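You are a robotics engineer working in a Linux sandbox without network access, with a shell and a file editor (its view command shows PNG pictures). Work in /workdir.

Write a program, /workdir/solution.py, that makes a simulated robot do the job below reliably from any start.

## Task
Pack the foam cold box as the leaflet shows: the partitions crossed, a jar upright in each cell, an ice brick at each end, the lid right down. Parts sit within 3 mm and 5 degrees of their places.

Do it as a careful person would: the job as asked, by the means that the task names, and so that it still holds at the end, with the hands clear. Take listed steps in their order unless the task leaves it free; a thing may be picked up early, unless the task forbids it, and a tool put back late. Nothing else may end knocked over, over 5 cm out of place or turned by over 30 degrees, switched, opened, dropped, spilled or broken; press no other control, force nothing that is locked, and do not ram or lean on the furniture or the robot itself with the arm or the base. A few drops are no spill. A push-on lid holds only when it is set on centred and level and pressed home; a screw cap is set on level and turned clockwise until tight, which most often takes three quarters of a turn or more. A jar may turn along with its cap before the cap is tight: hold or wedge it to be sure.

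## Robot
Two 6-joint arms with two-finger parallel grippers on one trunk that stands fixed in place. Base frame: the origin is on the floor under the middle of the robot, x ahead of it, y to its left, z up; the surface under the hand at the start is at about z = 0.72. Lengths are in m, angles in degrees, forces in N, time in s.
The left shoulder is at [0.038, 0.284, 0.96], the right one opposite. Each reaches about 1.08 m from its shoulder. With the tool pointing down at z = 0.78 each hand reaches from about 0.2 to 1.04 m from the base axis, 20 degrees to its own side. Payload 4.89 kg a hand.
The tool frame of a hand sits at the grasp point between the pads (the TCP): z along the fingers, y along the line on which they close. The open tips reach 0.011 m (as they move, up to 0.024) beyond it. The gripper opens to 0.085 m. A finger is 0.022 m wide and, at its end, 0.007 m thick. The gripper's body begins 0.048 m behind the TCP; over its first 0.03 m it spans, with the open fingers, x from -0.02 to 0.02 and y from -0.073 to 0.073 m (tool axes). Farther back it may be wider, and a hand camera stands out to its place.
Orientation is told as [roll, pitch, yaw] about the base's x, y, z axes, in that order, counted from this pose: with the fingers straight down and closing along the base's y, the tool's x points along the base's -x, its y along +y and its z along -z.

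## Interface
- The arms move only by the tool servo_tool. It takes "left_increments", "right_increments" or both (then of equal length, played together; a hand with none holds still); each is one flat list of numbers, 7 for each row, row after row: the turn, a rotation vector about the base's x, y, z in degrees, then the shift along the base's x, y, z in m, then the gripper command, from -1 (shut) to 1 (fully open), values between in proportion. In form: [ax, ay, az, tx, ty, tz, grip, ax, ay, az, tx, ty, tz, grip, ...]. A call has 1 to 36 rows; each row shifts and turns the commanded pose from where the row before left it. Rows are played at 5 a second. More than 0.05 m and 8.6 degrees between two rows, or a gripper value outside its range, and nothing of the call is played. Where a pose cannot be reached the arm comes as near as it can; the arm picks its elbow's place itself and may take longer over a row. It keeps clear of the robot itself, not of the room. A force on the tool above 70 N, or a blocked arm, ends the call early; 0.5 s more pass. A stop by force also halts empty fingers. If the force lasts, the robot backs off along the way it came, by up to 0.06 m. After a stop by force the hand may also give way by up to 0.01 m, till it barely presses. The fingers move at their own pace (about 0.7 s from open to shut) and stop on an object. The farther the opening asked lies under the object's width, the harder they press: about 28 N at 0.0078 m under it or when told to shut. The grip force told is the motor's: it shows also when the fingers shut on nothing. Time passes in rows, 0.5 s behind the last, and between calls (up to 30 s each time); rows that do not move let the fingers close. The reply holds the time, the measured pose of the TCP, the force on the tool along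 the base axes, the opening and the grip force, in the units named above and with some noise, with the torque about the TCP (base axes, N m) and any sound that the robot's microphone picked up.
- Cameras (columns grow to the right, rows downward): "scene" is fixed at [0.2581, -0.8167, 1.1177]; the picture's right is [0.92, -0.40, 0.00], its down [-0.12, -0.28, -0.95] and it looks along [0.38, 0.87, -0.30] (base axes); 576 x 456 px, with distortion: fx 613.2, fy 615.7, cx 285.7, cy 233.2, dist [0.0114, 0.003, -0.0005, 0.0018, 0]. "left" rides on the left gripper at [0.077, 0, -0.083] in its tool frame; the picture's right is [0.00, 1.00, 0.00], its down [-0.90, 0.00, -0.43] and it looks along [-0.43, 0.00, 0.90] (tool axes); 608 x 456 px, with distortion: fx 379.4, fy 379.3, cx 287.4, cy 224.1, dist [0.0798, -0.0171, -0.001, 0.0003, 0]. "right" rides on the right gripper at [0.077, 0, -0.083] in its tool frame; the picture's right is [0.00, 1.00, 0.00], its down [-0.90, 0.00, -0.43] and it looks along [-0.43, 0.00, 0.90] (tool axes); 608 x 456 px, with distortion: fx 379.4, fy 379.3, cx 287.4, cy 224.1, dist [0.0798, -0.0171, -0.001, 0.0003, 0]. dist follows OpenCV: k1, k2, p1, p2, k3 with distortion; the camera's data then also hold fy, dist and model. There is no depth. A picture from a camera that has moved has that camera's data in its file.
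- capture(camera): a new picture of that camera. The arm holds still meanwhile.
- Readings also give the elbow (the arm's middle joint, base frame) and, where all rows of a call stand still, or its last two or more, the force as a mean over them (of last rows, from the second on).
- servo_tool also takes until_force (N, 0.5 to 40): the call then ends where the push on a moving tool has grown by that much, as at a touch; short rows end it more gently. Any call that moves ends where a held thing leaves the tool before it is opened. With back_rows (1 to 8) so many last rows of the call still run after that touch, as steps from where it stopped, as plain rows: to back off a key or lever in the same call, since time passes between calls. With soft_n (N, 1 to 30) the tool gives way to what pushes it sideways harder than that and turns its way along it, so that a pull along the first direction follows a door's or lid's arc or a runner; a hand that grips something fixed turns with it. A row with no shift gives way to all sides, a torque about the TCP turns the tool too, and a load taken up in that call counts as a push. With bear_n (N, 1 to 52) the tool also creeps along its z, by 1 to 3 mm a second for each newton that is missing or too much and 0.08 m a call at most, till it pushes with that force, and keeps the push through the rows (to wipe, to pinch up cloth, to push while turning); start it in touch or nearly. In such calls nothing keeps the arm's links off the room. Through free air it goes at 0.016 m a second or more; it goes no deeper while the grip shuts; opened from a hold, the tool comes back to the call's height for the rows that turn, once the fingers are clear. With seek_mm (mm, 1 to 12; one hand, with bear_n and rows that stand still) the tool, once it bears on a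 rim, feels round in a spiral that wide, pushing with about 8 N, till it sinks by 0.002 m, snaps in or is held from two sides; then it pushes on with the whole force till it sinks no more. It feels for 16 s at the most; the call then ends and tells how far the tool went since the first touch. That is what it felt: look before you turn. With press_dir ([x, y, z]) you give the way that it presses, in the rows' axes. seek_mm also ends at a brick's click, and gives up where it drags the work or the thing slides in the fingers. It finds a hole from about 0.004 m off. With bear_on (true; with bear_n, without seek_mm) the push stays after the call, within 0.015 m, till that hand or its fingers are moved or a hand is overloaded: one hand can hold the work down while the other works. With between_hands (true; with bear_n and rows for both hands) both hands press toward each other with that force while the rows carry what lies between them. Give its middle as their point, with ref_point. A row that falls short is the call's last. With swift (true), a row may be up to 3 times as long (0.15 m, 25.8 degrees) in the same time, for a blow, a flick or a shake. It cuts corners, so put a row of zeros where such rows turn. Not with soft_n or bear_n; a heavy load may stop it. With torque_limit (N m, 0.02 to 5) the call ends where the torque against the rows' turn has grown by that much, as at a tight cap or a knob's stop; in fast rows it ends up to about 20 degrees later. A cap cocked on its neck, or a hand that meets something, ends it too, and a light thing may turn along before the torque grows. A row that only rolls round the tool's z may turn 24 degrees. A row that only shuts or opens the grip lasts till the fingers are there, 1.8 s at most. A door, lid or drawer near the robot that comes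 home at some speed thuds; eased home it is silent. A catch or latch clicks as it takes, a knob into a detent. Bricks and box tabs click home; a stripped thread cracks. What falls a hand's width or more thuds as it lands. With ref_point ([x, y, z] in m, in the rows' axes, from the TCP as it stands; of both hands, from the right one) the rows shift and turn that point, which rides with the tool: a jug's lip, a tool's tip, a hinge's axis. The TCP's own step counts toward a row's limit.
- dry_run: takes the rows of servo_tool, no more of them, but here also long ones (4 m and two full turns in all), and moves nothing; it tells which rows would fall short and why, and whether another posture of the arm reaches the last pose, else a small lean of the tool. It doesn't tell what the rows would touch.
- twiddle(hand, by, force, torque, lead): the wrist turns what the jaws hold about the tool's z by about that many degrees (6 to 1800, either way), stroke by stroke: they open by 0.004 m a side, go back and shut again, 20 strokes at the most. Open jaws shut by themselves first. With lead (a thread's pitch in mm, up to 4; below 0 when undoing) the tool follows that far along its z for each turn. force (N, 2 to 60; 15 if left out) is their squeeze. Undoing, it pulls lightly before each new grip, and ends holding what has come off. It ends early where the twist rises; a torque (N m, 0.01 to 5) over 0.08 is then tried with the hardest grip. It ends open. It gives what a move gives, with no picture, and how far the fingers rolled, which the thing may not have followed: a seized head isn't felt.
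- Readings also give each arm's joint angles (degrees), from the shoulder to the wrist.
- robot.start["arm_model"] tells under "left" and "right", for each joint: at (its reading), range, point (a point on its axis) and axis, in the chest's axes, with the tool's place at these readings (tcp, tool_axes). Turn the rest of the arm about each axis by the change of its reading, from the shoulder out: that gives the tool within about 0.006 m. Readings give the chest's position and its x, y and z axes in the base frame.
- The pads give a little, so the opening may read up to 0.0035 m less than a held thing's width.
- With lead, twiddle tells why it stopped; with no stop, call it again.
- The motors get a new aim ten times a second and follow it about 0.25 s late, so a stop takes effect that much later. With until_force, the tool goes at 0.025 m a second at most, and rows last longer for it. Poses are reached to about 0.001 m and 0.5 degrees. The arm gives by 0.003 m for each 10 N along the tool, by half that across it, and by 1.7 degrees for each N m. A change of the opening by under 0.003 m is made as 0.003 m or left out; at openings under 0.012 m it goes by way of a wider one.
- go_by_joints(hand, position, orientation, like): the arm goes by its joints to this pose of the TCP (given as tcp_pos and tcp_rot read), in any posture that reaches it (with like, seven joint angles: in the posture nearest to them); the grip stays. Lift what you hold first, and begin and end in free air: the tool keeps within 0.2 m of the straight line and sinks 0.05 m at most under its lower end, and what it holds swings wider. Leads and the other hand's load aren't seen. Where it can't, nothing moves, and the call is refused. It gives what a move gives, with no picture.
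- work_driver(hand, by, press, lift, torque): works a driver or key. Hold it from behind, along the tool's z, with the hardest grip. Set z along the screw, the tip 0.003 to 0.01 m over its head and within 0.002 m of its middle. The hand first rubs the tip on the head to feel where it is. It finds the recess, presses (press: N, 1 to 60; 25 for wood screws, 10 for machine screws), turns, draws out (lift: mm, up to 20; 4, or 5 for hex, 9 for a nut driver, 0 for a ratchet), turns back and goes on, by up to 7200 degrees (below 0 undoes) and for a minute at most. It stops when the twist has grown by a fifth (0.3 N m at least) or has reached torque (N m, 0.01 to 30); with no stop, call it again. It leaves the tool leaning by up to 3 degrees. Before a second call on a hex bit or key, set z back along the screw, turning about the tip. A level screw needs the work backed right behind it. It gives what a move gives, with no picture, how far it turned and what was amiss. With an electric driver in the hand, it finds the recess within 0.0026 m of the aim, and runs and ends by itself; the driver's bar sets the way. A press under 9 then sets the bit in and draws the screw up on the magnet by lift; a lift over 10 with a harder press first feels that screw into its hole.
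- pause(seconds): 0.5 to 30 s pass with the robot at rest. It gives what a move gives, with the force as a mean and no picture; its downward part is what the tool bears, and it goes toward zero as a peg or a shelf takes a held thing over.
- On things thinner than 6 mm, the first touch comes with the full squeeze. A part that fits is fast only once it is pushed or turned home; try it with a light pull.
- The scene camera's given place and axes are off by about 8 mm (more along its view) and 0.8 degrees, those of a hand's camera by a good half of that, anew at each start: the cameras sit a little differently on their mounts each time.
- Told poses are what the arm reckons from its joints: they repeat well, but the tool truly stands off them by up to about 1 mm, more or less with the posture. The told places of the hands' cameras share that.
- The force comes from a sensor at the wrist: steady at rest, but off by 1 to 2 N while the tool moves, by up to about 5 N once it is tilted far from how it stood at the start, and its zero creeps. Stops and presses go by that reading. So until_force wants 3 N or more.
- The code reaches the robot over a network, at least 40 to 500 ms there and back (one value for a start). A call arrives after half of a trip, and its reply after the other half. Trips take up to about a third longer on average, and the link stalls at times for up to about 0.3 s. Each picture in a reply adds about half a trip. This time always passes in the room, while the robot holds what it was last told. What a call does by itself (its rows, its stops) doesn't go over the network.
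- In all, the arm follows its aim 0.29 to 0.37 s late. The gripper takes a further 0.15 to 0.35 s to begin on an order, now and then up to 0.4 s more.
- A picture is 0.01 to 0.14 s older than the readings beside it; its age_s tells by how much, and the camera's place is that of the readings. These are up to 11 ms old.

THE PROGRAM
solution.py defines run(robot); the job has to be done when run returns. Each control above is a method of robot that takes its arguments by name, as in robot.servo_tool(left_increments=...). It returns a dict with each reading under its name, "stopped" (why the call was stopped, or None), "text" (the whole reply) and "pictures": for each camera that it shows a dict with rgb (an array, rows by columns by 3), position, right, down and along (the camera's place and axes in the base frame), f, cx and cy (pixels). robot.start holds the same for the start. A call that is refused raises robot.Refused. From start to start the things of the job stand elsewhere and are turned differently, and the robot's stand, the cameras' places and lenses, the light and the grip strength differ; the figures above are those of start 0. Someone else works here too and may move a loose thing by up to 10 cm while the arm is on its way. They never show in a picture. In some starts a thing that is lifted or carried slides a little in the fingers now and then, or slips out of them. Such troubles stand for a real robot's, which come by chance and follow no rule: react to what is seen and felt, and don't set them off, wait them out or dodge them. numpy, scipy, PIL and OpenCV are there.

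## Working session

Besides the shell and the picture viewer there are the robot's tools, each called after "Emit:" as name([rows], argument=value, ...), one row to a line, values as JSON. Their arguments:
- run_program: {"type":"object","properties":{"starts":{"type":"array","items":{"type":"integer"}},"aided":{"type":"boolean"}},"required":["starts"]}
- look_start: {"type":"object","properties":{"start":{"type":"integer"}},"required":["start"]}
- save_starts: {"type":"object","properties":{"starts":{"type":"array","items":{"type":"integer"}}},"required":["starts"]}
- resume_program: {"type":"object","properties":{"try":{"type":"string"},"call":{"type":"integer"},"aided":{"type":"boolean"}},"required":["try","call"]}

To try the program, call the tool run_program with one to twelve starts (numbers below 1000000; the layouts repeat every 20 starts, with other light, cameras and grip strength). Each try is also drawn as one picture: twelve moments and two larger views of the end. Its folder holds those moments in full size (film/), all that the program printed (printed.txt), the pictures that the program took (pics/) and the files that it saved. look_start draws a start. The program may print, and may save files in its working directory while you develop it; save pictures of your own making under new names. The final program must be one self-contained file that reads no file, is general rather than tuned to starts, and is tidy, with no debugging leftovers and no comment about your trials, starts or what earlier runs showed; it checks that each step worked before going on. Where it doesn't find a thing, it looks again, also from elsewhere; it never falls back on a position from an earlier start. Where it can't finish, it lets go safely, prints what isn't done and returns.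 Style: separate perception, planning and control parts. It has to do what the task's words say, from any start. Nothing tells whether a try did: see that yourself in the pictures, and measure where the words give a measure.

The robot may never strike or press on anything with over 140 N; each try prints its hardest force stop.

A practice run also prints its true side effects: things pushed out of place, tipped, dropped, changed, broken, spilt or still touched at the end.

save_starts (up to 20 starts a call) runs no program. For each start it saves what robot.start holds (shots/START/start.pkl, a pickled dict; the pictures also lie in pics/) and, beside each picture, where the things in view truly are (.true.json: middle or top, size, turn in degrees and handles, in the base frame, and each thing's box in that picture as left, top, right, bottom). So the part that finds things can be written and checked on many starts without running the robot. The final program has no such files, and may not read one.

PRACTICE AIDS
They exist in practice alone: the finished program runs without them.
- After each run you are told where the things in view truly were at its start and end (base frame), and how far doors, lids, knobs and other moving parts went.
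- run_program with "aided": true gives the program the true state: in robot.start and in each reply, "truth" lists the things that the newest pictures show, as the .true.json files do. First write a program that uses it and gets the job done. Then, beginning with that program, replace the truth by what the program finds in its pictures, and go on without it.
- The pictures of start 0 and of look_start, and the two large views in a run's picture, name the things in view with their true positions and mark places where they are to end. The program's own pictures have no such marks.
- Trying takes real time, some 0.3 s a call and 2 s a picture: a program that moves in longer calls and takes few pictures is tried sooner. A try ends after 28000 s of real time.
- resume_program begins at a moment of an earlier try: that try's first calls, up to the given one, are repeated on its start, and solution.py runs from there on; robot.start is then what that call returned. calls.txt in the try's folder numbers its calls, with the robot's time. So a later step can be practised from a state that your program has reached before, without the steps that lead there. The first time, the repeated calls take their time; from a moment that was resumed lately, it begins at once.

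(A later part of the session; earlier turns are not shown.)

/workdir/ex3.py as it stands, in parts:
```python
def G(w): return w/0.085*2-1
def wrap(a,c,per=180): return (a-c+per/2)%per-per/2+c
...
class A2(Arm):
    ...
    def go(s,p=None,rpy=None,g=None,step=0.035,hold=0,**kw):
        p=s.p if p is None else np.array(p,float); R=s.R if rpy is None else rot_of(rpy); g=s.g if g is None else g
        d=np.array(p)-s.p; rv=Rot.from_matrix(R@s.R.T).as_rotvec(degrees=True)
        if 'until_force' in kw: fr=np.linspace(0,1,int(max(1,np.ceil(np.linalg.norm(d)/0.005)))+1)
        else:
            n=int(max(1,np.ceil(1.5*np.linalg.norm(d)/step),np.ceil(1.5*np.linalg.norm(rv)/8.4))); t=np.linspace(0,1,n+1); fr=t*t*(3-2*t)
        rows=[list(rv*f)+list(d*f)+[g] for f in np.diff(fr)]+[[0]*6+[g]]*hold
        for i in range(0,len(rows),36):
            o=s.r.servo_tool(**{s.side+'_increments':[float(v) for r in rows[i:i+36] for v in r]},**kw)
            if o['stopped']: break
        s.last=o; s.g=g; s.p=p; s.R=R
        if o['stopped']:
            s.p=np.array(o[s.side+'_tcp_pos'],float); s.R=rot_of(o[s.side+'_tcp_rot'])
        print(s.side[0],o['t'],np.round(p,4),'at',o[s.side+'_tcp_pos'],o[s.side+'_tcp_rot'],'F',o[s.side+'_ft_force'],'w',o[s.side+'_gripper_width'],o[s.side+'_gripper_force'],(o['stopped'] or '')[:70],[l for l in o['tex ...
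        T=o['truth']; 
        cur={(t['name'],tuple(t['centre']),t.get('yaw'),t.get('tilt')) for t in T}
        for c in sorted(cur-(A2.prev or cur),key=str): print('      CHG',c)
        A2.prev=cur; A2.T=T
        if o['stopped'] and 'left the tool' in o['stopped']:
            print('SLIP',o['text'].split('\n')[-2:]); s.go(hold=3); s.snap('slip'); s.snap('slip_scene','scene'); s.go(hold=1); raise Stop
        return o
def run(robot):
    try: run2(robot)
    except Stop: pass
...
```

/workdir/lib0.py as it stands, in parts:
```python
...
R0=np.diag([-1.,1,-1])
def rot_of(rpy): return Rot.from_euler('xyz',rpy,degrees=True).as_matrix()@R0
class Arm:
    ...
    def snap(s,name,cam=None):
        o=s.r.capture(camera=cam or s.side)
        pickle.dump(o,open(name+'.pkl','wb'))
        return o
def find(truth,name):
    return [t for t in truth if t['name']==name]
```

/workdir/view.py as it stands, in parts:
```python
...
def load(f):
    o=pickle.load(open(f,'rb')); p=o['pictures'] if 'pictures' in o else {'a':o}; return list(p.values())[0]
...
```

```bash
cd /workdir; cat > ana1.py <<'E'
import re,sys,ast,numpy as np
for s in range(12):
    L=open(f'runs/004_start{s}/printed.txt').read().split('\n')
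    print('== start',s)
    out=[];cur=None
    for l in L:
        m=re.match(r'([lr]) ([\d.]+) \[(.*?)\] at (\[.*?\]) (\[.*?\]) F (\[.*?\]) w ([\d.]+) ([\d.]+)(.*)',l)
        if m: cur=m; 
        elif 'CHG' in l and cur:
            c=ast.literal_eval(l.split('CHG')[1].strip())
            if float(cur[8])>15 and float(cur[7])>0.001 and c[0] in('short partition','long partition','crab roe jar','blue ice brick'):
                d=np.array(c[1])-ast.literal_eval(cur[4])
                if np.linalg.norm(d[:2])<0.03 and c[1][2]>0.755: out.append((c[0][:5],round(d[2]*1000),c[3],'S' if 'stopped' in cur[9] else ''))
    o='';p=None
    for c in out:
        if c[0]!=p: o+='\n    '+c[0]+': '
        p=c[0]; o+=f'{c[1]}/{c[2]}{c[3]} '
    print(o[1:])
E
python3 ana1.py; grep -h -o "\] \['.*" runs/004_start*/printed.txt | sort | uniq -c | head; grep -h -E "sound|thud|click" runs/004_start*/printed.txt | head -5
```

```text
== start 0
    short: -24/0 -25/0 -24/0 -24/0S 
    long : -25/0 -25/0 -25/0 -24/0S 
    short: -24/0S 
    crab : -41/0 -40/0 -41/0 -41/0 -40/0S -44/1 -44/1 -44/1 -44/1S -41/0 -41/0 -41/0 -41/0S -40/0 -40/0 -41/0 -40/0S 
    blue : -37/0 -38/0 -38/0 -38/0 -38/0S -39/0 -38/0 -39/0 -39/0S 
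== start 1
    short: -24/0 -24/0 -23/0 -24/0S 
    long : -23/0 -24/0 -23/0 -24/0S 
    short: -24/0S 
    crab : -41/0 -41/0 -40/0 -41/0 -41/0S -41/0 -40/0 -40/0 -40/0 -40/0S -41/0 -40/0 -40/0 -41/0 -40/0S -41/0 -40/0 -40/0 -40/0S 
    blue : -38/0 -39/0 -39/0 -39/0 -38/0S -38/1 -38/1 -39/0 -39/0 -38/1S 
== start 2
    short: -24/0 -24/0 -24/0 -24/0S 
    long : -24/0 -24/0 -24/0 -24/0S 
    short: -24/0S 
    crab : -40/0 -40/0 -40/0 -41/0S -41/0 -41/0 -41/0 -41/0S -41/0 -41/0 -41/0 -41/0 -41/0S -41/0 -41/0 -41/0 -41/0 -41/0S 
    blue : -37/0 -38/0 -38/0 -38/0 -38/0S -38/0 -38/0 -38/0 -38/0 -38/0S 
== start 3
    short: -24/0 -24/0 -31/0 -30/0S 
    long : -28/0 -29/0 -29/0 -29/0S 
    short: -29/0S 
    crab : -41/0 -41/0 -40/0 -40/0S -40/0 -40/0 -41/0 -40/0S -41/0 -42/0 -42/0 -42/0S -40/0 -40/1 -41/1 -41/1S 
    blue : -37/0 -38/0 -38/0 -38/0 -41/0S -38/0 -38/0 -39/1 -39/1 -38/1S 
== start 4
    short: -24/0 -24/1 -24/0 -24/0S 
    long : -24/0 -24/0 -24/0 -24/0S 
    crab : -41/0 -41/0 -41/0 -41/0S -41/0 -41/0 -41/1 -41/0 -41/0S -41/0 -41/0 -40/0 -40/0 -41/0S -41/0 -41/0 -41/0 -41/0S 
    blue : -38/0 -38/0 -38/0 -37/0 -38/0S -38/0 -39/0 -39/0 -39/0 -39/0S 
== start 5
    short: -24/0 -24/0 -25/0 -24/0S 
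    long : -32/0 -31/0 -32/0 -32/0S 
    short: -32/0S 
    crab : -40/0 -40/0 -41/0 -41/0 -40/0S -41/0 -41/0 -40/0 -41/0 -41/0S -41/0 -41/0 -41/0 -41/0S -40/0 -41/0 -41/0 -41/0S 
    blue : -38/0 -39/0 -38/0 -39/0 -39/0S -37/0 -38/0 -37/1 -37/1 -38/1S 
== start 6
    short: -24/0 -28/0 -28/0 -28/0S 
    long : -24/0 -25/2 -26/2 -25/0S 
    crab : -40/0 -40/0 -41/0 -41/0 -40/0S -41/0 -41/0 -41/0 -41/0S -40/0 -40/0 -40/0 -40/0 -40/0S -41/0 -41/0 -40/0 -40/0S 
    blue : -37/0 -38/0 -38/0 -38/0 -39/0S -38/0 -38/0 -39/0 -39/0 -39/0S 
== start 7
    short: -24/0 -25/0 -24/0 -24/0S 
    long : -24/0 -24/0 -24/0 -24/0S 
    short: -24/0S 
    crab : -40/0 -40/0 -40/0 -40/0 -40/0S -41/0 -41/0 -41/0 -41/0S -41/0 -41/0 -41/1 -41/1 -41/1S -41/0 -45/1 -44/1 -44/1S 
    blue : -38/0 -39/0 -39/0 -39/0 -38/0S -37/0 -37/0 -38/0 -39/0 -40/0S 
== start 8
    short: -25/0 -25/0 -24/0 -24/0S 
    long : -24/0 -24/0 -24/0 -24/0S 
    crab : -41/0 -41/0 -42/0 -41/0S -41/0 -41/1 -41/1 -42/1S -41/0 -41/0 -46/1 -46/1 -46/1S -41/1 -42/1 -41/1 -41/1S 
    blue : -38/0 -38/0 -38/0 -38/0 -38/0S -38/0 -38/0 -38/0 -38/0 -38/0S 
== start 9
    short: -24/0 -24/0 -24/0 -24/0S 
    long : -37/0 -37/0 -37/0 -37/1S 
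    crab : -40/0 -40/0 -41/0 -41/0 -41/0S -40/0 -41/0 -40/0 -41/0 -40/0S -40/0 -40/0 -40/0 -41/0 -41/0S -41/0 -40/0 -41/0 -41/0 -41/0S 
    blue : -38/0 -38/0 -38/0 -38/0 -38/0S -38/0 -39/0 -38/0 -39/0 -38/0S 
== start 10
    short: -25/0 -24/0 -24/0 -24/0S 
    long : -25/0 -25/1 -25/1 -25/0S 
    crab : -41/0 -41/0 -41/0 -41/0S -41/0 -41/0 -41/0 -41/0S -40/0 -40/0 -41/0 -41/0S -41/0 -41/0 -40/0 -40/0S 
    blue : -38/0 -37/0 -38/0 -39/0 -38/0S -37/0 -38/0 -38/0 -38/0 -38/0S 
== start 11
    short: -24/0 -25/0 -25/0 -25/0S 
    long : -24/0 -24/0 -24/0 -24/0S 
    short: -24/0S 
    crab : -41/0 -41/0 -41/0 -41/0S -41/0 -41/0 -41/0 -41/0S -41/0 -41/0 -41/0 -41/0 -41/0S -41/0 -41/0 -41/0 -41/0 -41/0S 
    blue : -37/0 -38/0 -38/0 -38/0 -44/1S -37/0 -37/0 -37/0 -37/0 -37/0S 
```

```bash
cd /workdir; cat > ana2.py <<'E'
import re,sys,ast,numpy as np,json
for s in range(12):
    L=open(f'runs/004_start{s}/printed.txt').read().split('\n')
    T=[t for c in ['scene','left','right'] for t in json.load(open(f'shots/{s}/pics/000_{c}.true.json'))['things']]
    cur=None;seen=set()
    for l in L:
        m=re.match(r'([lr]) ([\d.]+) \[(.*?)\] at (\[.*?\]) (\[.*?\]) F (\[.*?\]) w ([\d.]+) ([\d.]+)(.*)',l)
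        if m: cur=m
        elif 'CHG' in l and cur:
            c=ast.literal_eval(l.split('CHG')[1].strip())
            ts=[t for t in T if t['name']==c[0]]
            if not ts: continue
            d=min(np.linalg.norm(np.array(c[1])-t['centre']) for t in ts)
            dz=min(abs(c[1][2]-t['centre'][2]) for t in ts)
            if d>0.0025 and dz<0.003 and c not in seen: print(s,cur[2],c,round(d,4)); seen.add(c)
E
python3 ana2.py | head -40; grep -A12 "^l 205.1" runs/004_start3/printed.txt | cut -c1-170
```

```text
5 40.6 ('foam lid', (0.802, 0.374, 0.757), -94.0, 0) 0.0028
l 205.1 [0.841 0.386 0.797] at [0.8409, 0.3861, 0.7978] [0.0, 0.5, 164.3] F [0.5, -1.0, -0.4] w 0.0601 0.0  []
l 206.9 [0.841 0.386 0.797] at [0.841, 0.3861, 0.7979] [0.0, 0.5, 164.3] F [0.7, -0.8, -0.1] w 0.0287 0.0  []
l 209.2 [0.841 0.386 0.797] at [0.841, 0.3861, 0.7981] [0.0, 0.5, 164.3] F [0.7, -0.9, 0.0] w 0.034 0.1  []
l 209.9 [0.841 0.386 0.89 ] at [0.8409, 0.3861, 0.8099] [0.0, 0.6, 164.3] F [0.5, -0.4, -0.8] w 0.0257 1.0 stopped in row 1 (left hand): the held thing left the tool; the
      CHG ('foam lid', (0.841, 0.386, 0.771), 164.0, 0)
SLIP ['chest axes: [[1.0, 0.0, 0.0002], [0.0, 1.0, 0.0001], [-0.0002, -0.0001, 1.0]]', 'stopped in row 1 (left hand): the held thing left the tool; the commanded pose is 
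l 211.5 [0.8409 0.3861 0.8099] at [0.841, 0.3863, 0.8096] [0.0, 0.5, 164.3] F [0.4, -0.3, -0.7] w 0.0251 1.0  []
      CHG ('foam lid', (0.841, 0.386, 0.77), 164.0, 0)
l 213.1 [0.8409 0.3861 0.8099] at [0.841, 0.3863, 0.8096] [0.0, 0.5, 164.3] F [0.4, -0.4, -0.8] w 0.0251 0.8  []
```

```bash
cd /workdir; python3 - <<'E'
s=open('ex3.py').read()
s=s[:s.index('def run(robot)')].replace("print('SLIP',o['text'].split('\\n')[-2:]); s.go(hold=3); s.snap('slip'); s.snap('slip_scene','scene'); s.go(hold=1); raise Stop","pass")
open('lib1.py','w').write(s)
E
cat > ex4.py <<'E'
def run(robot):
    L=A2(robot,'left'); R=A2(robot,'right')
    def W(b,u,v,z):
        a=np.radians(b['yaw']); c=b['centre']; return np.array([c[0]+u*np.cos(a)-v*np.sin(a),c[1]+u*np.sin(a)+v*np.cos(a),z])
    A2.T=T0=robot.start['truth']
    def get(name,near=None,c=90):
        l=find(A2.T,name) or find(T0,name)
        t=l[0] if near is None else min(l,key=lambda t:np.linalg.norm(np.array(t['centre'])-near))
        return dict(t,yaw=wrap(t['yaw'],c))
    b=get('foam cold box')
    R.go(W(b,-0.2,0.12,0.82),[0,-50,50]); R.snap('side0')
    R.go(W(b,-0.22,0.12,0.95),[0,-50,50])
    p=get('foam lid')
    L.go(W(p,0,0,0.9),[0,0,p['yaw']],G(0.045)); L.snap('lid_a')
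    L.go(W(p,0,0,0.85),[0,0,p['yaw']]); L.snap('lid_b')
    for k in range(3):
        o=L.last; e=L.p-o['left_tcp_pos'] if k==0 else tgt-o['left_tcp_pos']
        if k==0: tgt=L.p.copy(); Rt=L.R.copy()
        Rc=Rt@rot_of(o['left_tcp_rot']).T@L.R
        L.go(L.p+e,Rot.from_matrix(Rc@R0.T).as_euler('xyz',degrees=True))
    L.go(W(p,0,0,0.795),[0,0,p['yaw']],until_force=8)
    L.go(g=G(0.024),hold=5); L.go(hold=3)
    for k in range(4):
        if not L.go(W(p,0,0,0.885))['stopped']: break
    L.snap('lid_c')
    for k in range(4):
        if not L.go(W(b,0,0,0.885),[0,0,b['yaw']])['stopped']: break
    L.snap('lid_d'); R.snap('side1')
    L.go(W(b,0,0,0.856))
    L.go(g=G(0.04),hold=3)
    L.go(W(b,0,0,0.89)); L.go(g=-1,hold=2); L.snap('lid_e')
    L.go(W(b,0,0,0.85),until_force=3)
    for z in (0.864,0.862,0.860,0.858,0.856,0.854,0.852,0.85): L.go(W(b,0,0,z),hold=2)
    L.go(W(b,0,0,0.89),hold=5)
    L.go(W(b,0,0,0.85),until_force=3)
    L.go(W(b,0,0,0.95)); L.snap('lid_f')
    R.go(W(b,-0.2,0.12,0.82),[0,-50,50]); R.snap('side2')
    print('\n'*3000)
E
cat lib0.py lib1.py ex4.py > solution.py
```

```text
(no output)
```

Emit:
run_program(starts=[1], aided=true)

```text
start 1: the program ran to its end; ended at 55 s after 38 calls; force stops 0; side effects: none; picture: runs/005_start1/film.png
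truly, at the start (base frame, m): foam cold box middle [0.7, -0.04, 0.755], turned -90.0 degrees; short partition middle [0.586, 0.291, 0.754], turned -89.0 degrees; long partition middle [0.638, 0.292, 0.754], turned -89.0 degrees; crab roe jar middle [0.66, -0.248, 0.76], turned -96.0 degrees; crab roe jar middle [0.651, -0.332, 0.76], turned -96.0 degrees; crab roe jar middle [0.578, -0.24, 0.76], turned -96.0 degrees; crab roe jar middle [0.569, -0.323, 0.76], turned -96.0 degrees; blue ice brick middle [0.769, -0.262, 0.759], turned -96.0 degrees; blue ice brick middle [0.76, -0.342, 0.759], turned -96.0 degrees; foam lid middle [0.764, 0.295, 0.759], turned -89.0 degrees; partition rack middle [0.706, 0.294, 0.732], turned -89.0 degrees; new waybill label middle [0.645, -0.615, 0.795], turned -90.0 degrees; jar tray middle [0.68, -0.293, 0.727], turned -96.0 degrees; red tape gun middle [0.704, -0.486, 0.749], turned 2.0 degrees; label feeder middle [0.671, -0.615, 0.757], turned -90.0 degrees
truly, at the end (base frame, m): foam cold box middle [0.701, -0.04, 0.755], turned -90.0 degrees; short partition middle [0.586, 0.291, 0.754], turned -89.0 degrees; long partition middle [0.638, 0.292, 0.754], turned -89.0 degrees; crab roe jar middle [0.66, -0.248, 0.76], turned -96.0 degrees; crab roe jar middle [0.578, -0.24, 0.76], turned -96.0 degrees; crab roe jar middle [0.569, -0.323, 0.76], turned -96.0 degrees; blue ice brick middle [0.769, -0.262, 0.759], turned -96.0 degrees; foam lid middle [0.701, -0.04, 0.812], turned -90.0 degrees; jar tray middle [0.68, -0.293, 0.727], turned -96.0 degrees; red tape gun middle [0.704, -0.486, 0.749], turned 2.0 degrees; cold box leaflet middle [1.028, -0.046, 0.853], turned -95.0 degrees; partition rack middle [0.706,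 0.294, 0.732], turned -89.0 degrees
```

```bash
cd /workdir && ls && cat runs/005_start1/printed.txt | head -120 && cat lib0.py lib1.py
```

```text
ana1.py
ana2.py
ex1.py
ex2.py
ex3.py
ex4.py
geo0.py
lib0.py
lib1.py
m1.py
m2.py
pics
runs
shots
show_truth.py
solution.py
start0
tmp
view.py
r 3.3 [ 0.58 -0.24  0.82] at [0.5796, -0.2393, 0.82] [0.1, -50.2, 50.0] F [1.5, 1.1, -0.9] w 0.0852 0.1  []
r 5.4 [ 0.58 -0.26  0.95] at [0.5789, -0.26, 0.9502] [0.2, -50.1, 49.8] F [1.5, 1.5, -1.2] w 0.0852 0.0  []
l 9.5 [0.764 0.295 0.9  ] at [0.7643, 0.2947, 0.9] [0.3, -0.1, 91.2] F [-0.3, 0.0, -0.3] w 0.0452 0.1  []
      CHG ('cold box leaflet', (1.028, -0.046, 0.853), -95.0, 0)
l 11.1 [0.764 0.295 0.85 ] at [0.7641, 0.2946, 0.8498] [0.3, -0.1, 91.2] F [-0.4, -0.2, 0.3] w 0.0452 0.0  []
l 12.2 [0.7639 0.2954 0.8502] at [0.7641, 0.2948, 0.85] [-0.1, 0.3, 90.7] F [-0.4, 0.2, 0.6] w 0.0452 0.0  []
l 13.1 [0.7638 0.2956 0.8502] at [0.7636, 0.2956, 0.85] [-0.1, -0.4, 91.2] F [-0.4, 0.3, -0.2] w 0.0452 0.0  []
l 14.0 [0.7642 0.295  0.8502] at [0.7642, 0.295, 0.8499] [-0.1, 0.3, 91.2] F [-0.4, 0.4, -0.7] w 0.0452 0.0  []
l 17.2 [0.764 0.295 0.795] at [0.7648, 0.2952, 0.7949] [0.3, -0.1, 91.2] F [0.3, 0.0, -0.1] w 0.0452 0.0  []
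      CHG ('red brake roller', (0.87, 0.311, 0.358), -90.0, 0)
l 19.9 [0.764 0.295 0.795] at [0.7646, 0.295, 0.7949] [0.1, 0.3, 91.2] F [-0.1, 0.4, 0.0] w 0.0332 0.1 stopped in row 6 (left hand): the held thing left the tool; the comman []
      CHG ('foam lid', (0.765, 0.295, 0.759), -89.0, 0)
l 22.2 [0.7646 0.295  0.7949] at [0.7646, 0.2951, 0.795] [0.1, 0.3, 91.2] F [0.0, 0.3, 0.2] w 0.0252 3.0  []
l 23.8 [0.764 0.295 0.885] at [0.7643, 0.2947, 0.8852] [0.0, 0.3, 91.2] F [-0.2, 0.4, -0.9] w 0.0245 1.4  []
      CHG ('foam lid', (0.764, 0.295, 0.849), -89.0, 0)
l 27.7 [ 0.7   -0.04   0.885] at [0.7002, -0.0402, 0.8849] [0.1, 0.0, 90.3] F [-0.7, 0.8, -1.0] w 0.0245 1.1  []
      CHG ('foam lid', (0.701, -0.04, 0.849), -90.0, 0)
l 29.2 [ 0.7   -0.04   0.856] at [0.7, -0.0404, 0.8561] [0.1, 0.0, 90.3] F [-0.4, 0.5, -0.3] w 0.0245 1.2  []
      CHG ('foam lid', (0.701, -0.04, 0.82), -90.0, 0)
l 31.3 [ 0.7   -0.04   0.856] at [0.7, -0.0404, 0.8561] [0.1, 0.1, 89.8] F [0.0, 0.8, -0.3] w 0.0399 0.1  []
      CHG ('foam lid', (0.702, -0.04, 0.815), -90.0, 2)
l 32.5 [ 0.7  -0.04  0.89] at [0.6999, -0.0403, 0.8906] [0.1, 0.1, 89.8] F [-0.6, 0.3, -0.4] w 0.0399 0.1  []
l 34.4 [ 0.7  -0.04  0.89] at [0.6999, -0.0404, 0.8905] [0.1, 0.1, 89.8] F [-0.3, 0.1, -0.4] w 0.0 21.8  []
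l 36.6 [ 0.7  -0.04  0.85] at [0.7001, -0.0406, 0.8683] [0.1, 0.1, 89.8] F [-0.1, 0.4, 0.5] w 0.0 21.7 stopped in row 7 (left hand): the force on the tool changed by as much []
l 38.0 [ 0.7   -0.04   0.864] at [0.6998, -0.0404, 0.8679] [0.0, 0.2, 89.8] F [0.0, -0.8, 6.8] w 0.0 21.8  []
      CHG ('foam lid', (0.701, -0.04, 0.814), -90.0, 2)
l 39.3 [ 0.7   -0.04   0.862] at [0.6997, -0.0403, 0.866] [0.1, 0.1, 89.8] F [-2.6, -0.4, 7.7] w 0.0 22.2  []
      CHG ('foam lid', (0.701, -0.04, 0.813), -90.0, 1)
l 40.6 [ 0.7  -0.04  0.86] at [0.7001, -0.0404, 0.8644] [0.1, 0.1, 89.8] F [-2.9, 0.0, 9.7] w 0.0 22.0  []
      CHG ('foam lid', (0.702, -0.04, 0.812), -90.0, 1)
l 41.9 [ 0.7   -0.04   0.858] at [0.6994, -0.0402, 0.8626] [0.1, 0.1, 89.8] F [-2.6, -0.4, 9.3] w 0.0 21.8  []
      CHG ('foam lid', (0.701, -0.04, 0.811), -90.0, 1)
l 43.2 [ 0.7   -0.04   0.856] at [0.6994, -0.0402, 0.8618] [0.1, 0.1, 89.8] F [-2.9, -0.4, 10.7] w 0.0 21.5  []
l 44.6 [ 0.7   -0.04   0.854] at [0.6995, -0.0402, 0.8617] [0.1, 0.1, 89.8] F [-3.9, 0.2, 15.0] w 0.0 18.8  []
      CHG ('foam cold box', (0.701, -0.04, 0.755), -90.0, 0)
      CHG ('foam lid', (0.702, -0.04, 0.811), -90.0, 1)
l 45.9 [ 0.7   -0.04   0.852] at [0.6996, -0.0402, 0.8615] [0.1, 0.1, 89.8] F [-4.1, 0.7, 17.1] w 0.0 19.2  []
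      CHG ('foam lid', (0.702, -0.04, 0.81), -90.0, 1)
l 47.3 [ 0.7  -0.04  0.85] at [0.7, -0.0403, 0.8605] [0.0, 0.1, 89.8] F [-4.6, 0.9, 19.3] w 0.0 18.9  []
l 49.4 [ 0.7  -0.04  0.89] at [0.6998, -0.0402, 0.8896] [0.1, 0.1, 89.8] F [-0.1, 0.3, -0.6] w 0.0 21.8  []
      CHG ('foam lid', (0.701, -0.04, 0.812), -90.0, 0)
l 51.6 [ 0.7  -0.04  0.85] at [0.6994, -0.0397, 0.8652] [0.1, 0.0, 89.8] F [-0.7, 0.9, 0.6] w 0.0 18.5 stopped in row 8 (left hand): the force on the tool changed by as much []
l 53.1 [ 0.7  -0.04  0.95] at [0.7006, -0.04, 0.9497] [0.1, 0.1, 89.8] F [0.2, 0.5, -0.8] w 0.0 22.1  []
r 55.2 [ 0.58 -0.24  0.82] at [0.5796, -0.2401, 0.8199] [0.1, -50.1, 49.9] F [1.6, 0.8, -1.2] w 0.0852 0.1  []












































































import numpy as np, pickle
from scipy.spatial.transform import Rotation as Rot
R0=np.diag([-1.,1,-1])
def rot_of(rpy): return Rot.from_euler('xyz',rpy,degrees=True).as_matrix()@R0
class Arm:
    def __init__(s,robot,side):
        s.r=robot; s.side=side; s.last=robot.start
        s.p=np.array(robot.start[side+'_tcp_pos'],float); s.R=rot_of(robot.start[side+'_tcp_rot']); s.g=1.0
    def rows(s,p,R,g,step=0.04,astep=8.0):
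        d=np.array(p)-s.p; rv=Rot.from_matrix(R@s.R.T).as_rotvec(degrees=True)
        n=int(max(1,np.ceil(np.linalg.norm(d)/step),np.ceil(np.linalg.norm(rv)/astep)))
        return [list(rv/n)+list(d/n)+[g] for _ in range(n)]
    def go(s,p=None,rpy=None,g=None,step=0.04,hold=0,**kw):
        p=s.p if p is None else np.array(p,float); R=s.R if rpy is None else rot_of(rpy); g=s.g if g is None else g
        rows=s.rows(p,R,g,step)+[[0]*6+[g]]*hold
        for i in range(0,len(rows),36):
            o=s.r.servo_tool(**{s.side+'_increments':[float(v) for r in rows[i:i+36] for v in r]},**kw)
            if o['stopped']: break
        s.last=o; s.g=g
        s.p=p; s.R=R
        if o['stopped']:
            s.p=np.array(o[s.side+'_tcp_pos'],float); s.R=rot_of(o[s.side+'_tcp_rot'])
        print(s.side,'t',o['t'],'goal',np.round(p,4),'at',o[s.side+'_tcp_pos'],o[s.side+'_tcp_rot'],'F',o[s.side+'_ft_force'],'T',o[s.side+'_ft_torque'],'w',o[s.side+'_gripper_width'],o[s.side+'_gripper_force'],o['stopped'],list(o.get('pictures',{})))
        return o
    def snap(s,name,cam=None):
        o=s.r.capture(camera=cam or s.side)
        pickle.dump(o,open(name+'.pkl','wb'))
        return o
def find(truth,name):
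    return [t for t in truth if t['name']==name]
def G(w): return w/0.085*2-1
def wrap(a,c,per=180): return (a-c+per/2)%per-per/2+c
class Stop(Exception): pass
class A2(Arm):
    prev=None
    def go(s,p=None,rpy=None,g=None,step=0.035,hold=0,**kw):
        p=s.p if p is None else np.array(p,float); R=s.R if rpy is None else rot_of(rpy); g=s.g if g is None else g
        d=np.array(p)-s.p; rv=Rot.from_matrix(R@s.R.T).as_rotvec(degrees=True)
        if 'until_force' in kw: fr=np.linspace(0,1,int(max(1,np.ceil(np.linalg.norm(d)/0.005)))+1)
        else:
            n=int(max(1,np.ceil(1.5*np.linalg.norm(d)/step),np.ceil(1.5*np.linalg.norm(rv)/8.4))); t=np.linspace(0,1,n+1); fr=t*t*(3-2*t)
        rows=[list(rv*f)+list(d*f)+[g] for f in np.diff(fr)]+[[0]*6+[g]]*hold
        for i in range(0,len(rows),36):
            o=s.r.servo_tool(**{s.side+'_increments':[float(v) for r in rows[i:i+36] for v in r]},**kw)
            if o['stopped']: break
        s.last=o; s.g=g; s.p=p; s.R=R
        if o['stopped']:
            s.p=np.array(o[s.side+'_tcp_pos'],float); s.R=rot_of(o[s.side+'_tcp_rot'])
        print(s.side[0],o['t'],np.round(p,4),'at',o[s.side+'_tcp_pos'],o[s.side+'_tcp_rot'],'F',o[s.side+'_ft_force'],'w',o[s.side+'_gripper_width'],o[s.side+'_gripper_force'],(o['stopped'] or '')[:70],[l for l in o['text'].split('\n') if 'sound' in l or 'hear' in l or 'short' in l])
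        T=o['truth']; 
        cur={(t['name'],tuple(t['centre']),t.get('yaw'),t.get('tilt')) for t in T}
        for c in sorted(cur-(A2.prev or cur),key=str): print('      CHG',c)
        A2.prev=cur; A2.T=T
        if o['stopped'] and 'left the tool' in o['stopped']:
            pass
        return o
```

```bash
cd /workdir && cat ex3.py && cat geo0.py && cat view.py && ls runs/* | head -150
```

```text
def G(w): return w/0.085*2-1
def wrap(a,c,per=180): return (a-c+per/2)%per-per/2+c
class Stop(Exception): pass
class A2(Arm):
    prev=None
    def go(s,p=None,rpy=None,g=None,step=0.035,hold=0,**kw):
        p=s.p if p is None else np.array(p,float); R=s.R if rpy is None else rot_of(rpy); g=s.g if g is None else g
        d=np.array(p)-s.p; rv=Rot.from_matrix(R@s.R.T).as_rotvec(degrees=True)
        if 'until_force' in kw: fr=np.linspace(0,1,int(max(1,np.ceil(np.linalg.norm(d)/0.005)))+1)
        else:
            n=int(max(1,np.ceil(1.5*np.linalg.norm(d)/step),np.ceil(1.5*np.linalg.norm(rv)/8.4))); t=np.linspace(0,1,n+1); fr=t*t*(3-2*t)
        rows=[list(rv*f)+list(d*f)+[g] for f in np.diff(fr)]+[[0]*6+[g]]*hold
        for i in range(0,len(rows),36):
            o=s.r.servo_tool(**{s.side+'_increments':[float(v) for r in rows[i:i+36] for v in r]},**kw)
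            if o['stopped']: break
        s.last=o; s.g=g; s.p=p; s.R=R
        if o['stopped']:
            s.p=np.array(o[s.side+'_tcp_pos'],float); s.R=rot_of(o[s.side+'_tcp_rot'])
        print(s.side[0],o['t'],np.round(p,4),'at',o[s.side+'_tcp_pos'],o[s.side+'_tcp_rot'],'F',o[s.side+'_ft_force'],'w',o[s.side+'_gripper_width'],o[s.side+'_gripper_force'],(o['stopped'] or '')[:70],[l for l in o['text'].split('\n') if 'sound' in l or 'hear' in l or 'short' in l])
        T=o['truth']; 
        cur={(t['name'],tuple(t['centre']),t.get('yaw'),t.get('tilt')) for t in T}
        for c in sorted(cur-(A2.prev or cur),key=str): print('      CHG',c)
        A2.prev=cur; A2.T=T
        if o['stopped'] and 'left the tool' in o['stopped']:
            print('SLIP',o['text'].split('\n')[-2:]); s.go(hold=3); s.snap('slip'); s.snap('slip_scene','scene'); s.go(hold=1); raise Stop
        return o
def run(robot):
    try: run2(robot)
    except Stop: pass
def run2(robot):
    L=A2(robot,'left'); R=A2(robot,'right')
    def W(b,u,v,z):
        a=np.radians(b['yaw']); c=b['centre']; return np.array([c[0]+u*np.cos(a)-v*np.sin(a),c[1]+u*np.sin(a)+v*np.cos(a),z])
    A2.T=T0=robot.start['truth']
    def get(name,near=None,c=90):
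        l=find(A2.T,name) or find(T0,name)
        t=l[0] if near is None else min(l,key=lambda t:np.linalg.norm(np.array(t['centre'])-near))
        return dict(t,yaw=wrap(t['yaw'],c))
    R.go([0.5,-0.4,1.05],[0,0,0])
    for name,off in (('short partition',0),('long partition',-0.02)):
        p=get(name)
        L.go(W(p,off,0,0.88),[0,0,p['yaw']],G(0.03)); p=get(name)
        L.go(W(p,off,0,0.83),[0,0,p['yaw']],G(0.03)); p=get(name)
        L.go(W(p,off,0,0.778),[0,0,p['yaw']],until_force=8)
        L.go(g=-1,hold=3)
        L.go(W(p,off,0,0.87))
        b=get('foam cold box'); ty=b['yaw']-90 if off==0 else b['yaw']
        L.go(W(b,off,0,0.87),[0,0,ty])
        b=get('foam cold box'); ty=b['yaw']-90 if off==0 else b['yaw']
        L.go(W(b,off,0,0.85),[0,0,ty])
        L.go(W(b,off,0,0.775),until_force=6)
        L.go(g=G(0.02),hold=3)
        L.go(W(b,off,0,0.9))
    L.go([0.55,0.3,1.0],[0,0,0],1)
    jars=sorted(find(A2.T,'crab roe jar'),key=lambda t:t['centre'][0])
    pit=-12
    def ori(yaw): return (Rot.from_euler('z',yaw,degrees=True)*Rot.from_euler('y',pit,degrees=True)).as_euler('xyz',degrees=True)
    for j,(u,v) in zip(jars,[(1,-1),(-1,-1),(1,1),(-1,1)]):
        c=np.array(j['centre']); yaw=0
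        R.go([c[0],c[1],0.9],ori(yaw),G(0.07)); c=np.array(get('crab roe jar',c)['centre'])
        R.go([c[0],c[1],0.84]);c=np.array(get('crab roe jar',c)['centre'])
        R.go([c[0]-.002,c[1],0.801],until_force=8)
        R.go(g=-1,hold=3)
        R.go([c[0],c[1],0.90])
        b=get('foam cold box'); R.go(W(b,u*.035,v*.031+.002,0.90),ori(b['yaw']-90))
        b=get('foam cold box'); R.go(W(b,u*.035,v*.031+.002,0.875),ori(b['yaw']-90))
        R.go(W(b,u*.035,v*.031+.002,0.80),until_force=6)
        R.go(g=G(0.058),hold=3)
        R.go(W(b,u*.035,v*.031,0.90))
    for j,u in zip(find(A2.T,'blue ice brick'),(1,-1)):
        c=np.array(j['centre']); j=get('blue ice brick',c)
        R.go([c[0],c[1],0.9],ori(j['yaw']-90),G(0.05)); j=get('blue ice brick',c); c=np.array(j['centre'])
        R.go([c[0],c[1],0.84],ori(j['yaw']-90)); j=get('blue ice brick',c); c=np.array(j['centre'])
        R.go([c[0]-.002,c[1],0.798],ori(j['yaw']-90),until_force=8)
        R.go(g=-1,hold=3)
        R.go([c[0],c[1],0.90])
        b=get('foam cold box'); R.go(W(b,u*.0905,.002,0.90),ori(b['yaw']-90))
        b=get('foam cold box'); R.go(W(b,u*.0905,.002,0.875),ori(b['yaw']-90))
        R.go(W(b,u*.0905,.002,0.80),until_force=6)
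        R.go(g=G(0.036),hold=3)
        R.go(W(b,u*.0905,0,0.90))
    R.go([0.5,-0.4,1.05],[0,0,0])
    p=get('foam lid')
    L.go(W(p,0,0,0.9),[0,0,p['yaw']],G(0.06)); p=get('foam lid')
    L.go(W(p,0,0,0.83),[0,0,p['yaw']]); p=get('foam lid')
    L.go(W(p,0,0,0.797),[0,0,p['yaw']],until_force=8)
    L.go(g=G(0.029),hold=2); L.go(g=G(0.0245),hold=2)
    L.go(W(p,0,0,0.89)); 
    b=get('foam cold box'); L.go(W(b,0,0,0.89),[0,0,b['yaw']])
    b=get('foam cold box'); L.go(W(b,0,0,0.885),[0,0,b['yaw']])
    L.go(W(b,0,0,0.83),until_force=5); 
    L.go(g=G(0.05),hold=3)
    L.go(W(b,0,0,0.885)); L.go(g=-1,hold=2)
    L.go(W(b,0,0,0.85),until_force=10)
    L.go(W(b,0,0,0.85),until_force=20)
    L.go(W(b,0,0,0.85),until_force=35)
    L.go(W(b,0,0,0.95))
import numpy as np, cv2, pickle
from scipy.spatial.transform import Rotation as Rot
from view import load, bright
class Cam:
    def __init__(s,p,d=np.zeros(6)):
        s.pic=p; s.rgb=p['rgb']
        R=np.array([p['right'],p['down'],p['along']],float).T
        u,_,vt=np.linalg.svd(R); s.R0=u@vt; s.c0=np.array(p['position'],float)
        s.set(d)
    def set(s,d):
        s.R=s.R0@Rot.from_rotvec(d[3:]).as_matrix(); s.c=s.c0+s.R0@d[:3]; return s
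    def proj(s,P):
        p=s.pic; q=(np.asarray(P,float)-s.c)@s.R; x=q[...,0]/q[...,2]; y=q[...,1]/q[...,2]
        k1,k2,p1,p2,k3=p['dist']; r2=x*x+y*y; k=1+r2*(k1+r2*(k2+r2*k3))
        return np.stack([p['f']*(x*k+2*p1*x*y+p2*(r2+2*x*x))+p['cx'],p['fy']*(y*k+p1*(r2+2*y*y)+2*p2*x*y)+p['cy']],-1)
    def ray(s,uv):
        p=s.pic;K=np.array([[p['f'],0,p['cx']],[0,p['fy'],p['cy']],[0,0,1]])
        n=cv2.undistortPointsIter(np.asarray(uv,float).reshape(-1,1,2),K,np.array(p['dist']),None,None,(3,50,1e-9)).reshape(-1,2)
        return np.c_[n,np.ones(len(n))]@s.R.T
    def hit(s,uv,z):
        r=s.ray(uv); return s.c+r*((z-s.c[2])/r[:,2])[:,None]
def zoom(im,x0,y0,x1,y1,k,grid=10):
    c=bright(im[y0:y1,x0:x1,::-1]); c=cv2.resize(c,None,fx=k,fy=k,interpolation=cv2.INTER_CUBIC)
    for x in range((x0//grid+1)*grid,x1,grid):
        X=int((x-x0+.5)*k); cv2.line(c,(X,0),(X,6),(0,0,255)); cv2.putText(c,str(x),(X-10,18),0,0.35,(0,0,255))
    for y in range((y0//grid+1)*grid,y1,grid):
        Y=int((y-y0+.5)*k); cv2.line(c,(0,Y),(6,Y),(0,0,255)); cv2.putText(c,str(y),(8,Y+4),0,0.35,(0,0,255))
    return c
import cv2,numpy as np,pickle,sys
def load(f):
    o=pickle.load(open(f,'rb')); p=o['pictures'] if 'pictures' in o else {'a':o}; return list(p.values())[0]
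def bright(im,g=0.7):
    im=im.astype(np.float32); im/=max(np.percentile(im,99.5),1); return (np.clip(im,0,1)**g*255).astype(np.uint8)
def sheet(out,files,cols=2,scale=1.5,rot=False):
    ims=[]
    for f in files:
        im=cv2.imread(f) if f.endswith('png') else load(f)['rgb'][:,:,::-1]
        im=bright(im)
        if rot: im=im[::-1,::-1]
        im=cv2.resize(im,(int(608*scale),int(456*scale)),interpolation=cv2.INTER_CUBIC)
        cv2.putText(im,f.split('/')[-1],(5,15),0,0.5,(0,255,255),1)
        ims.append(im)
    while len(ims)%cols: ims.append(ims[0]*0)
    cv2.imwrite(out,np.vstack([np.hstack(ims[i:i+cols]) for i in range(0,len(ims),cols)]))
if __name__=='__main__':
    sheet(sys.argv[1],sys.argv[4:],int(sys.argv[2]),float(sys.argv[3]))
runs/002_start0:
box1.pkl
box2.pkl
box3.pkl
box4.pkl
box5.pkl
brick1.pkl
brick2.pkl
calls.txt
film
film.png
jar1.pkl
leaf1.pkl
leaf2.pkl
leaf3.pkl
lid1.pkl
part1.pkl
part2.pkl
part3.pkl
pics
printed.txt
solution.py

runs/003_start0:
01_pre.pkl
02_held.pkl
03_over.pkl
04_low.pkl
05_in.pkl
06_done.pkl
07_pre.pkl
08_held.pkl
09_over.pkl
10_low.pkl
11_in.pkl
12_done.pkl
13_prej.pkl
14_heldj.pkl
15_overj.pkl
16_donej.pkl
17_prej.pkl
18_heldj.pkl
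19_overj.pkl
20_donej.pkl
21_prej.pkl
22_heldj.pkl
23_overj.pkl
24_donej.pkl
25_prej.pkl
26_heldj.pkl
27_overj.pkl
28_donej.pkl
29_preb.pkl
30_heldb.pkl
31_overb.pkl
32_doneb.pkl
33_preb.pkl
34_heldb.pkl
35_overb.pkl
36_doneb.pkl
37_packed.pkl
38_prel.pkl
39_heldl.pkl
40_overl.pkl
41_overl_scene.pkl
42_touch.pkl
43_press.pkl
44_press.pkl
45_end.pkl
calls.txt
film
film.png
pics
printed.txt
solution.py

runs/004_start0:
calls.txt
film
film.png
pics
printed.txt
slip.pkl
slip_scene.pkl
solution.py

runs/004_start1:
calls.txt
film
film.png
pics
printed.txt
slip.pkl
slip_scene.pkl
solution.py

runs/004_start10:
calls.txt
film
film.png
pics
printed.txt
slip.pkl
slip_scene.pkl
solution.py

runs/004_start11:
calls.txt
film
film.png
pics
printed.txt
slip.pkl
slip_scene.pkl
solution.py

runs/004_start2:
calls.txt
film
film.png
pics
printed.txt
slip.pkl
slip_scene.pkl
solution.py

runs/004_start3:
calls.txt
film
film.png
pics
printed.txt
slip.pkl
slip_scene.pkl
solution.py

runs/004_start4:
calls.txt
film
film.png
pics
printed.txt
slip.pkl
slip_scene.pkl
solution.py

runs/004_start5:
calls.txt
film
film.png
```

```bash
cd /workdir && python3 view.py tmp/a.png 3 1.0 runs/003_start0/0[1-9]*.pkl && python3 view.py tmp/b.png 3 1.0 runs/003_start0/{12,13,14,15,16,28,29,30,31}*.pkl && python3 view.py tmp/c.png 3 1.0 runs/003_start0/{32,36,37,38,39,40,42,44,45}*.pkl
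```

```text
(no output)
```

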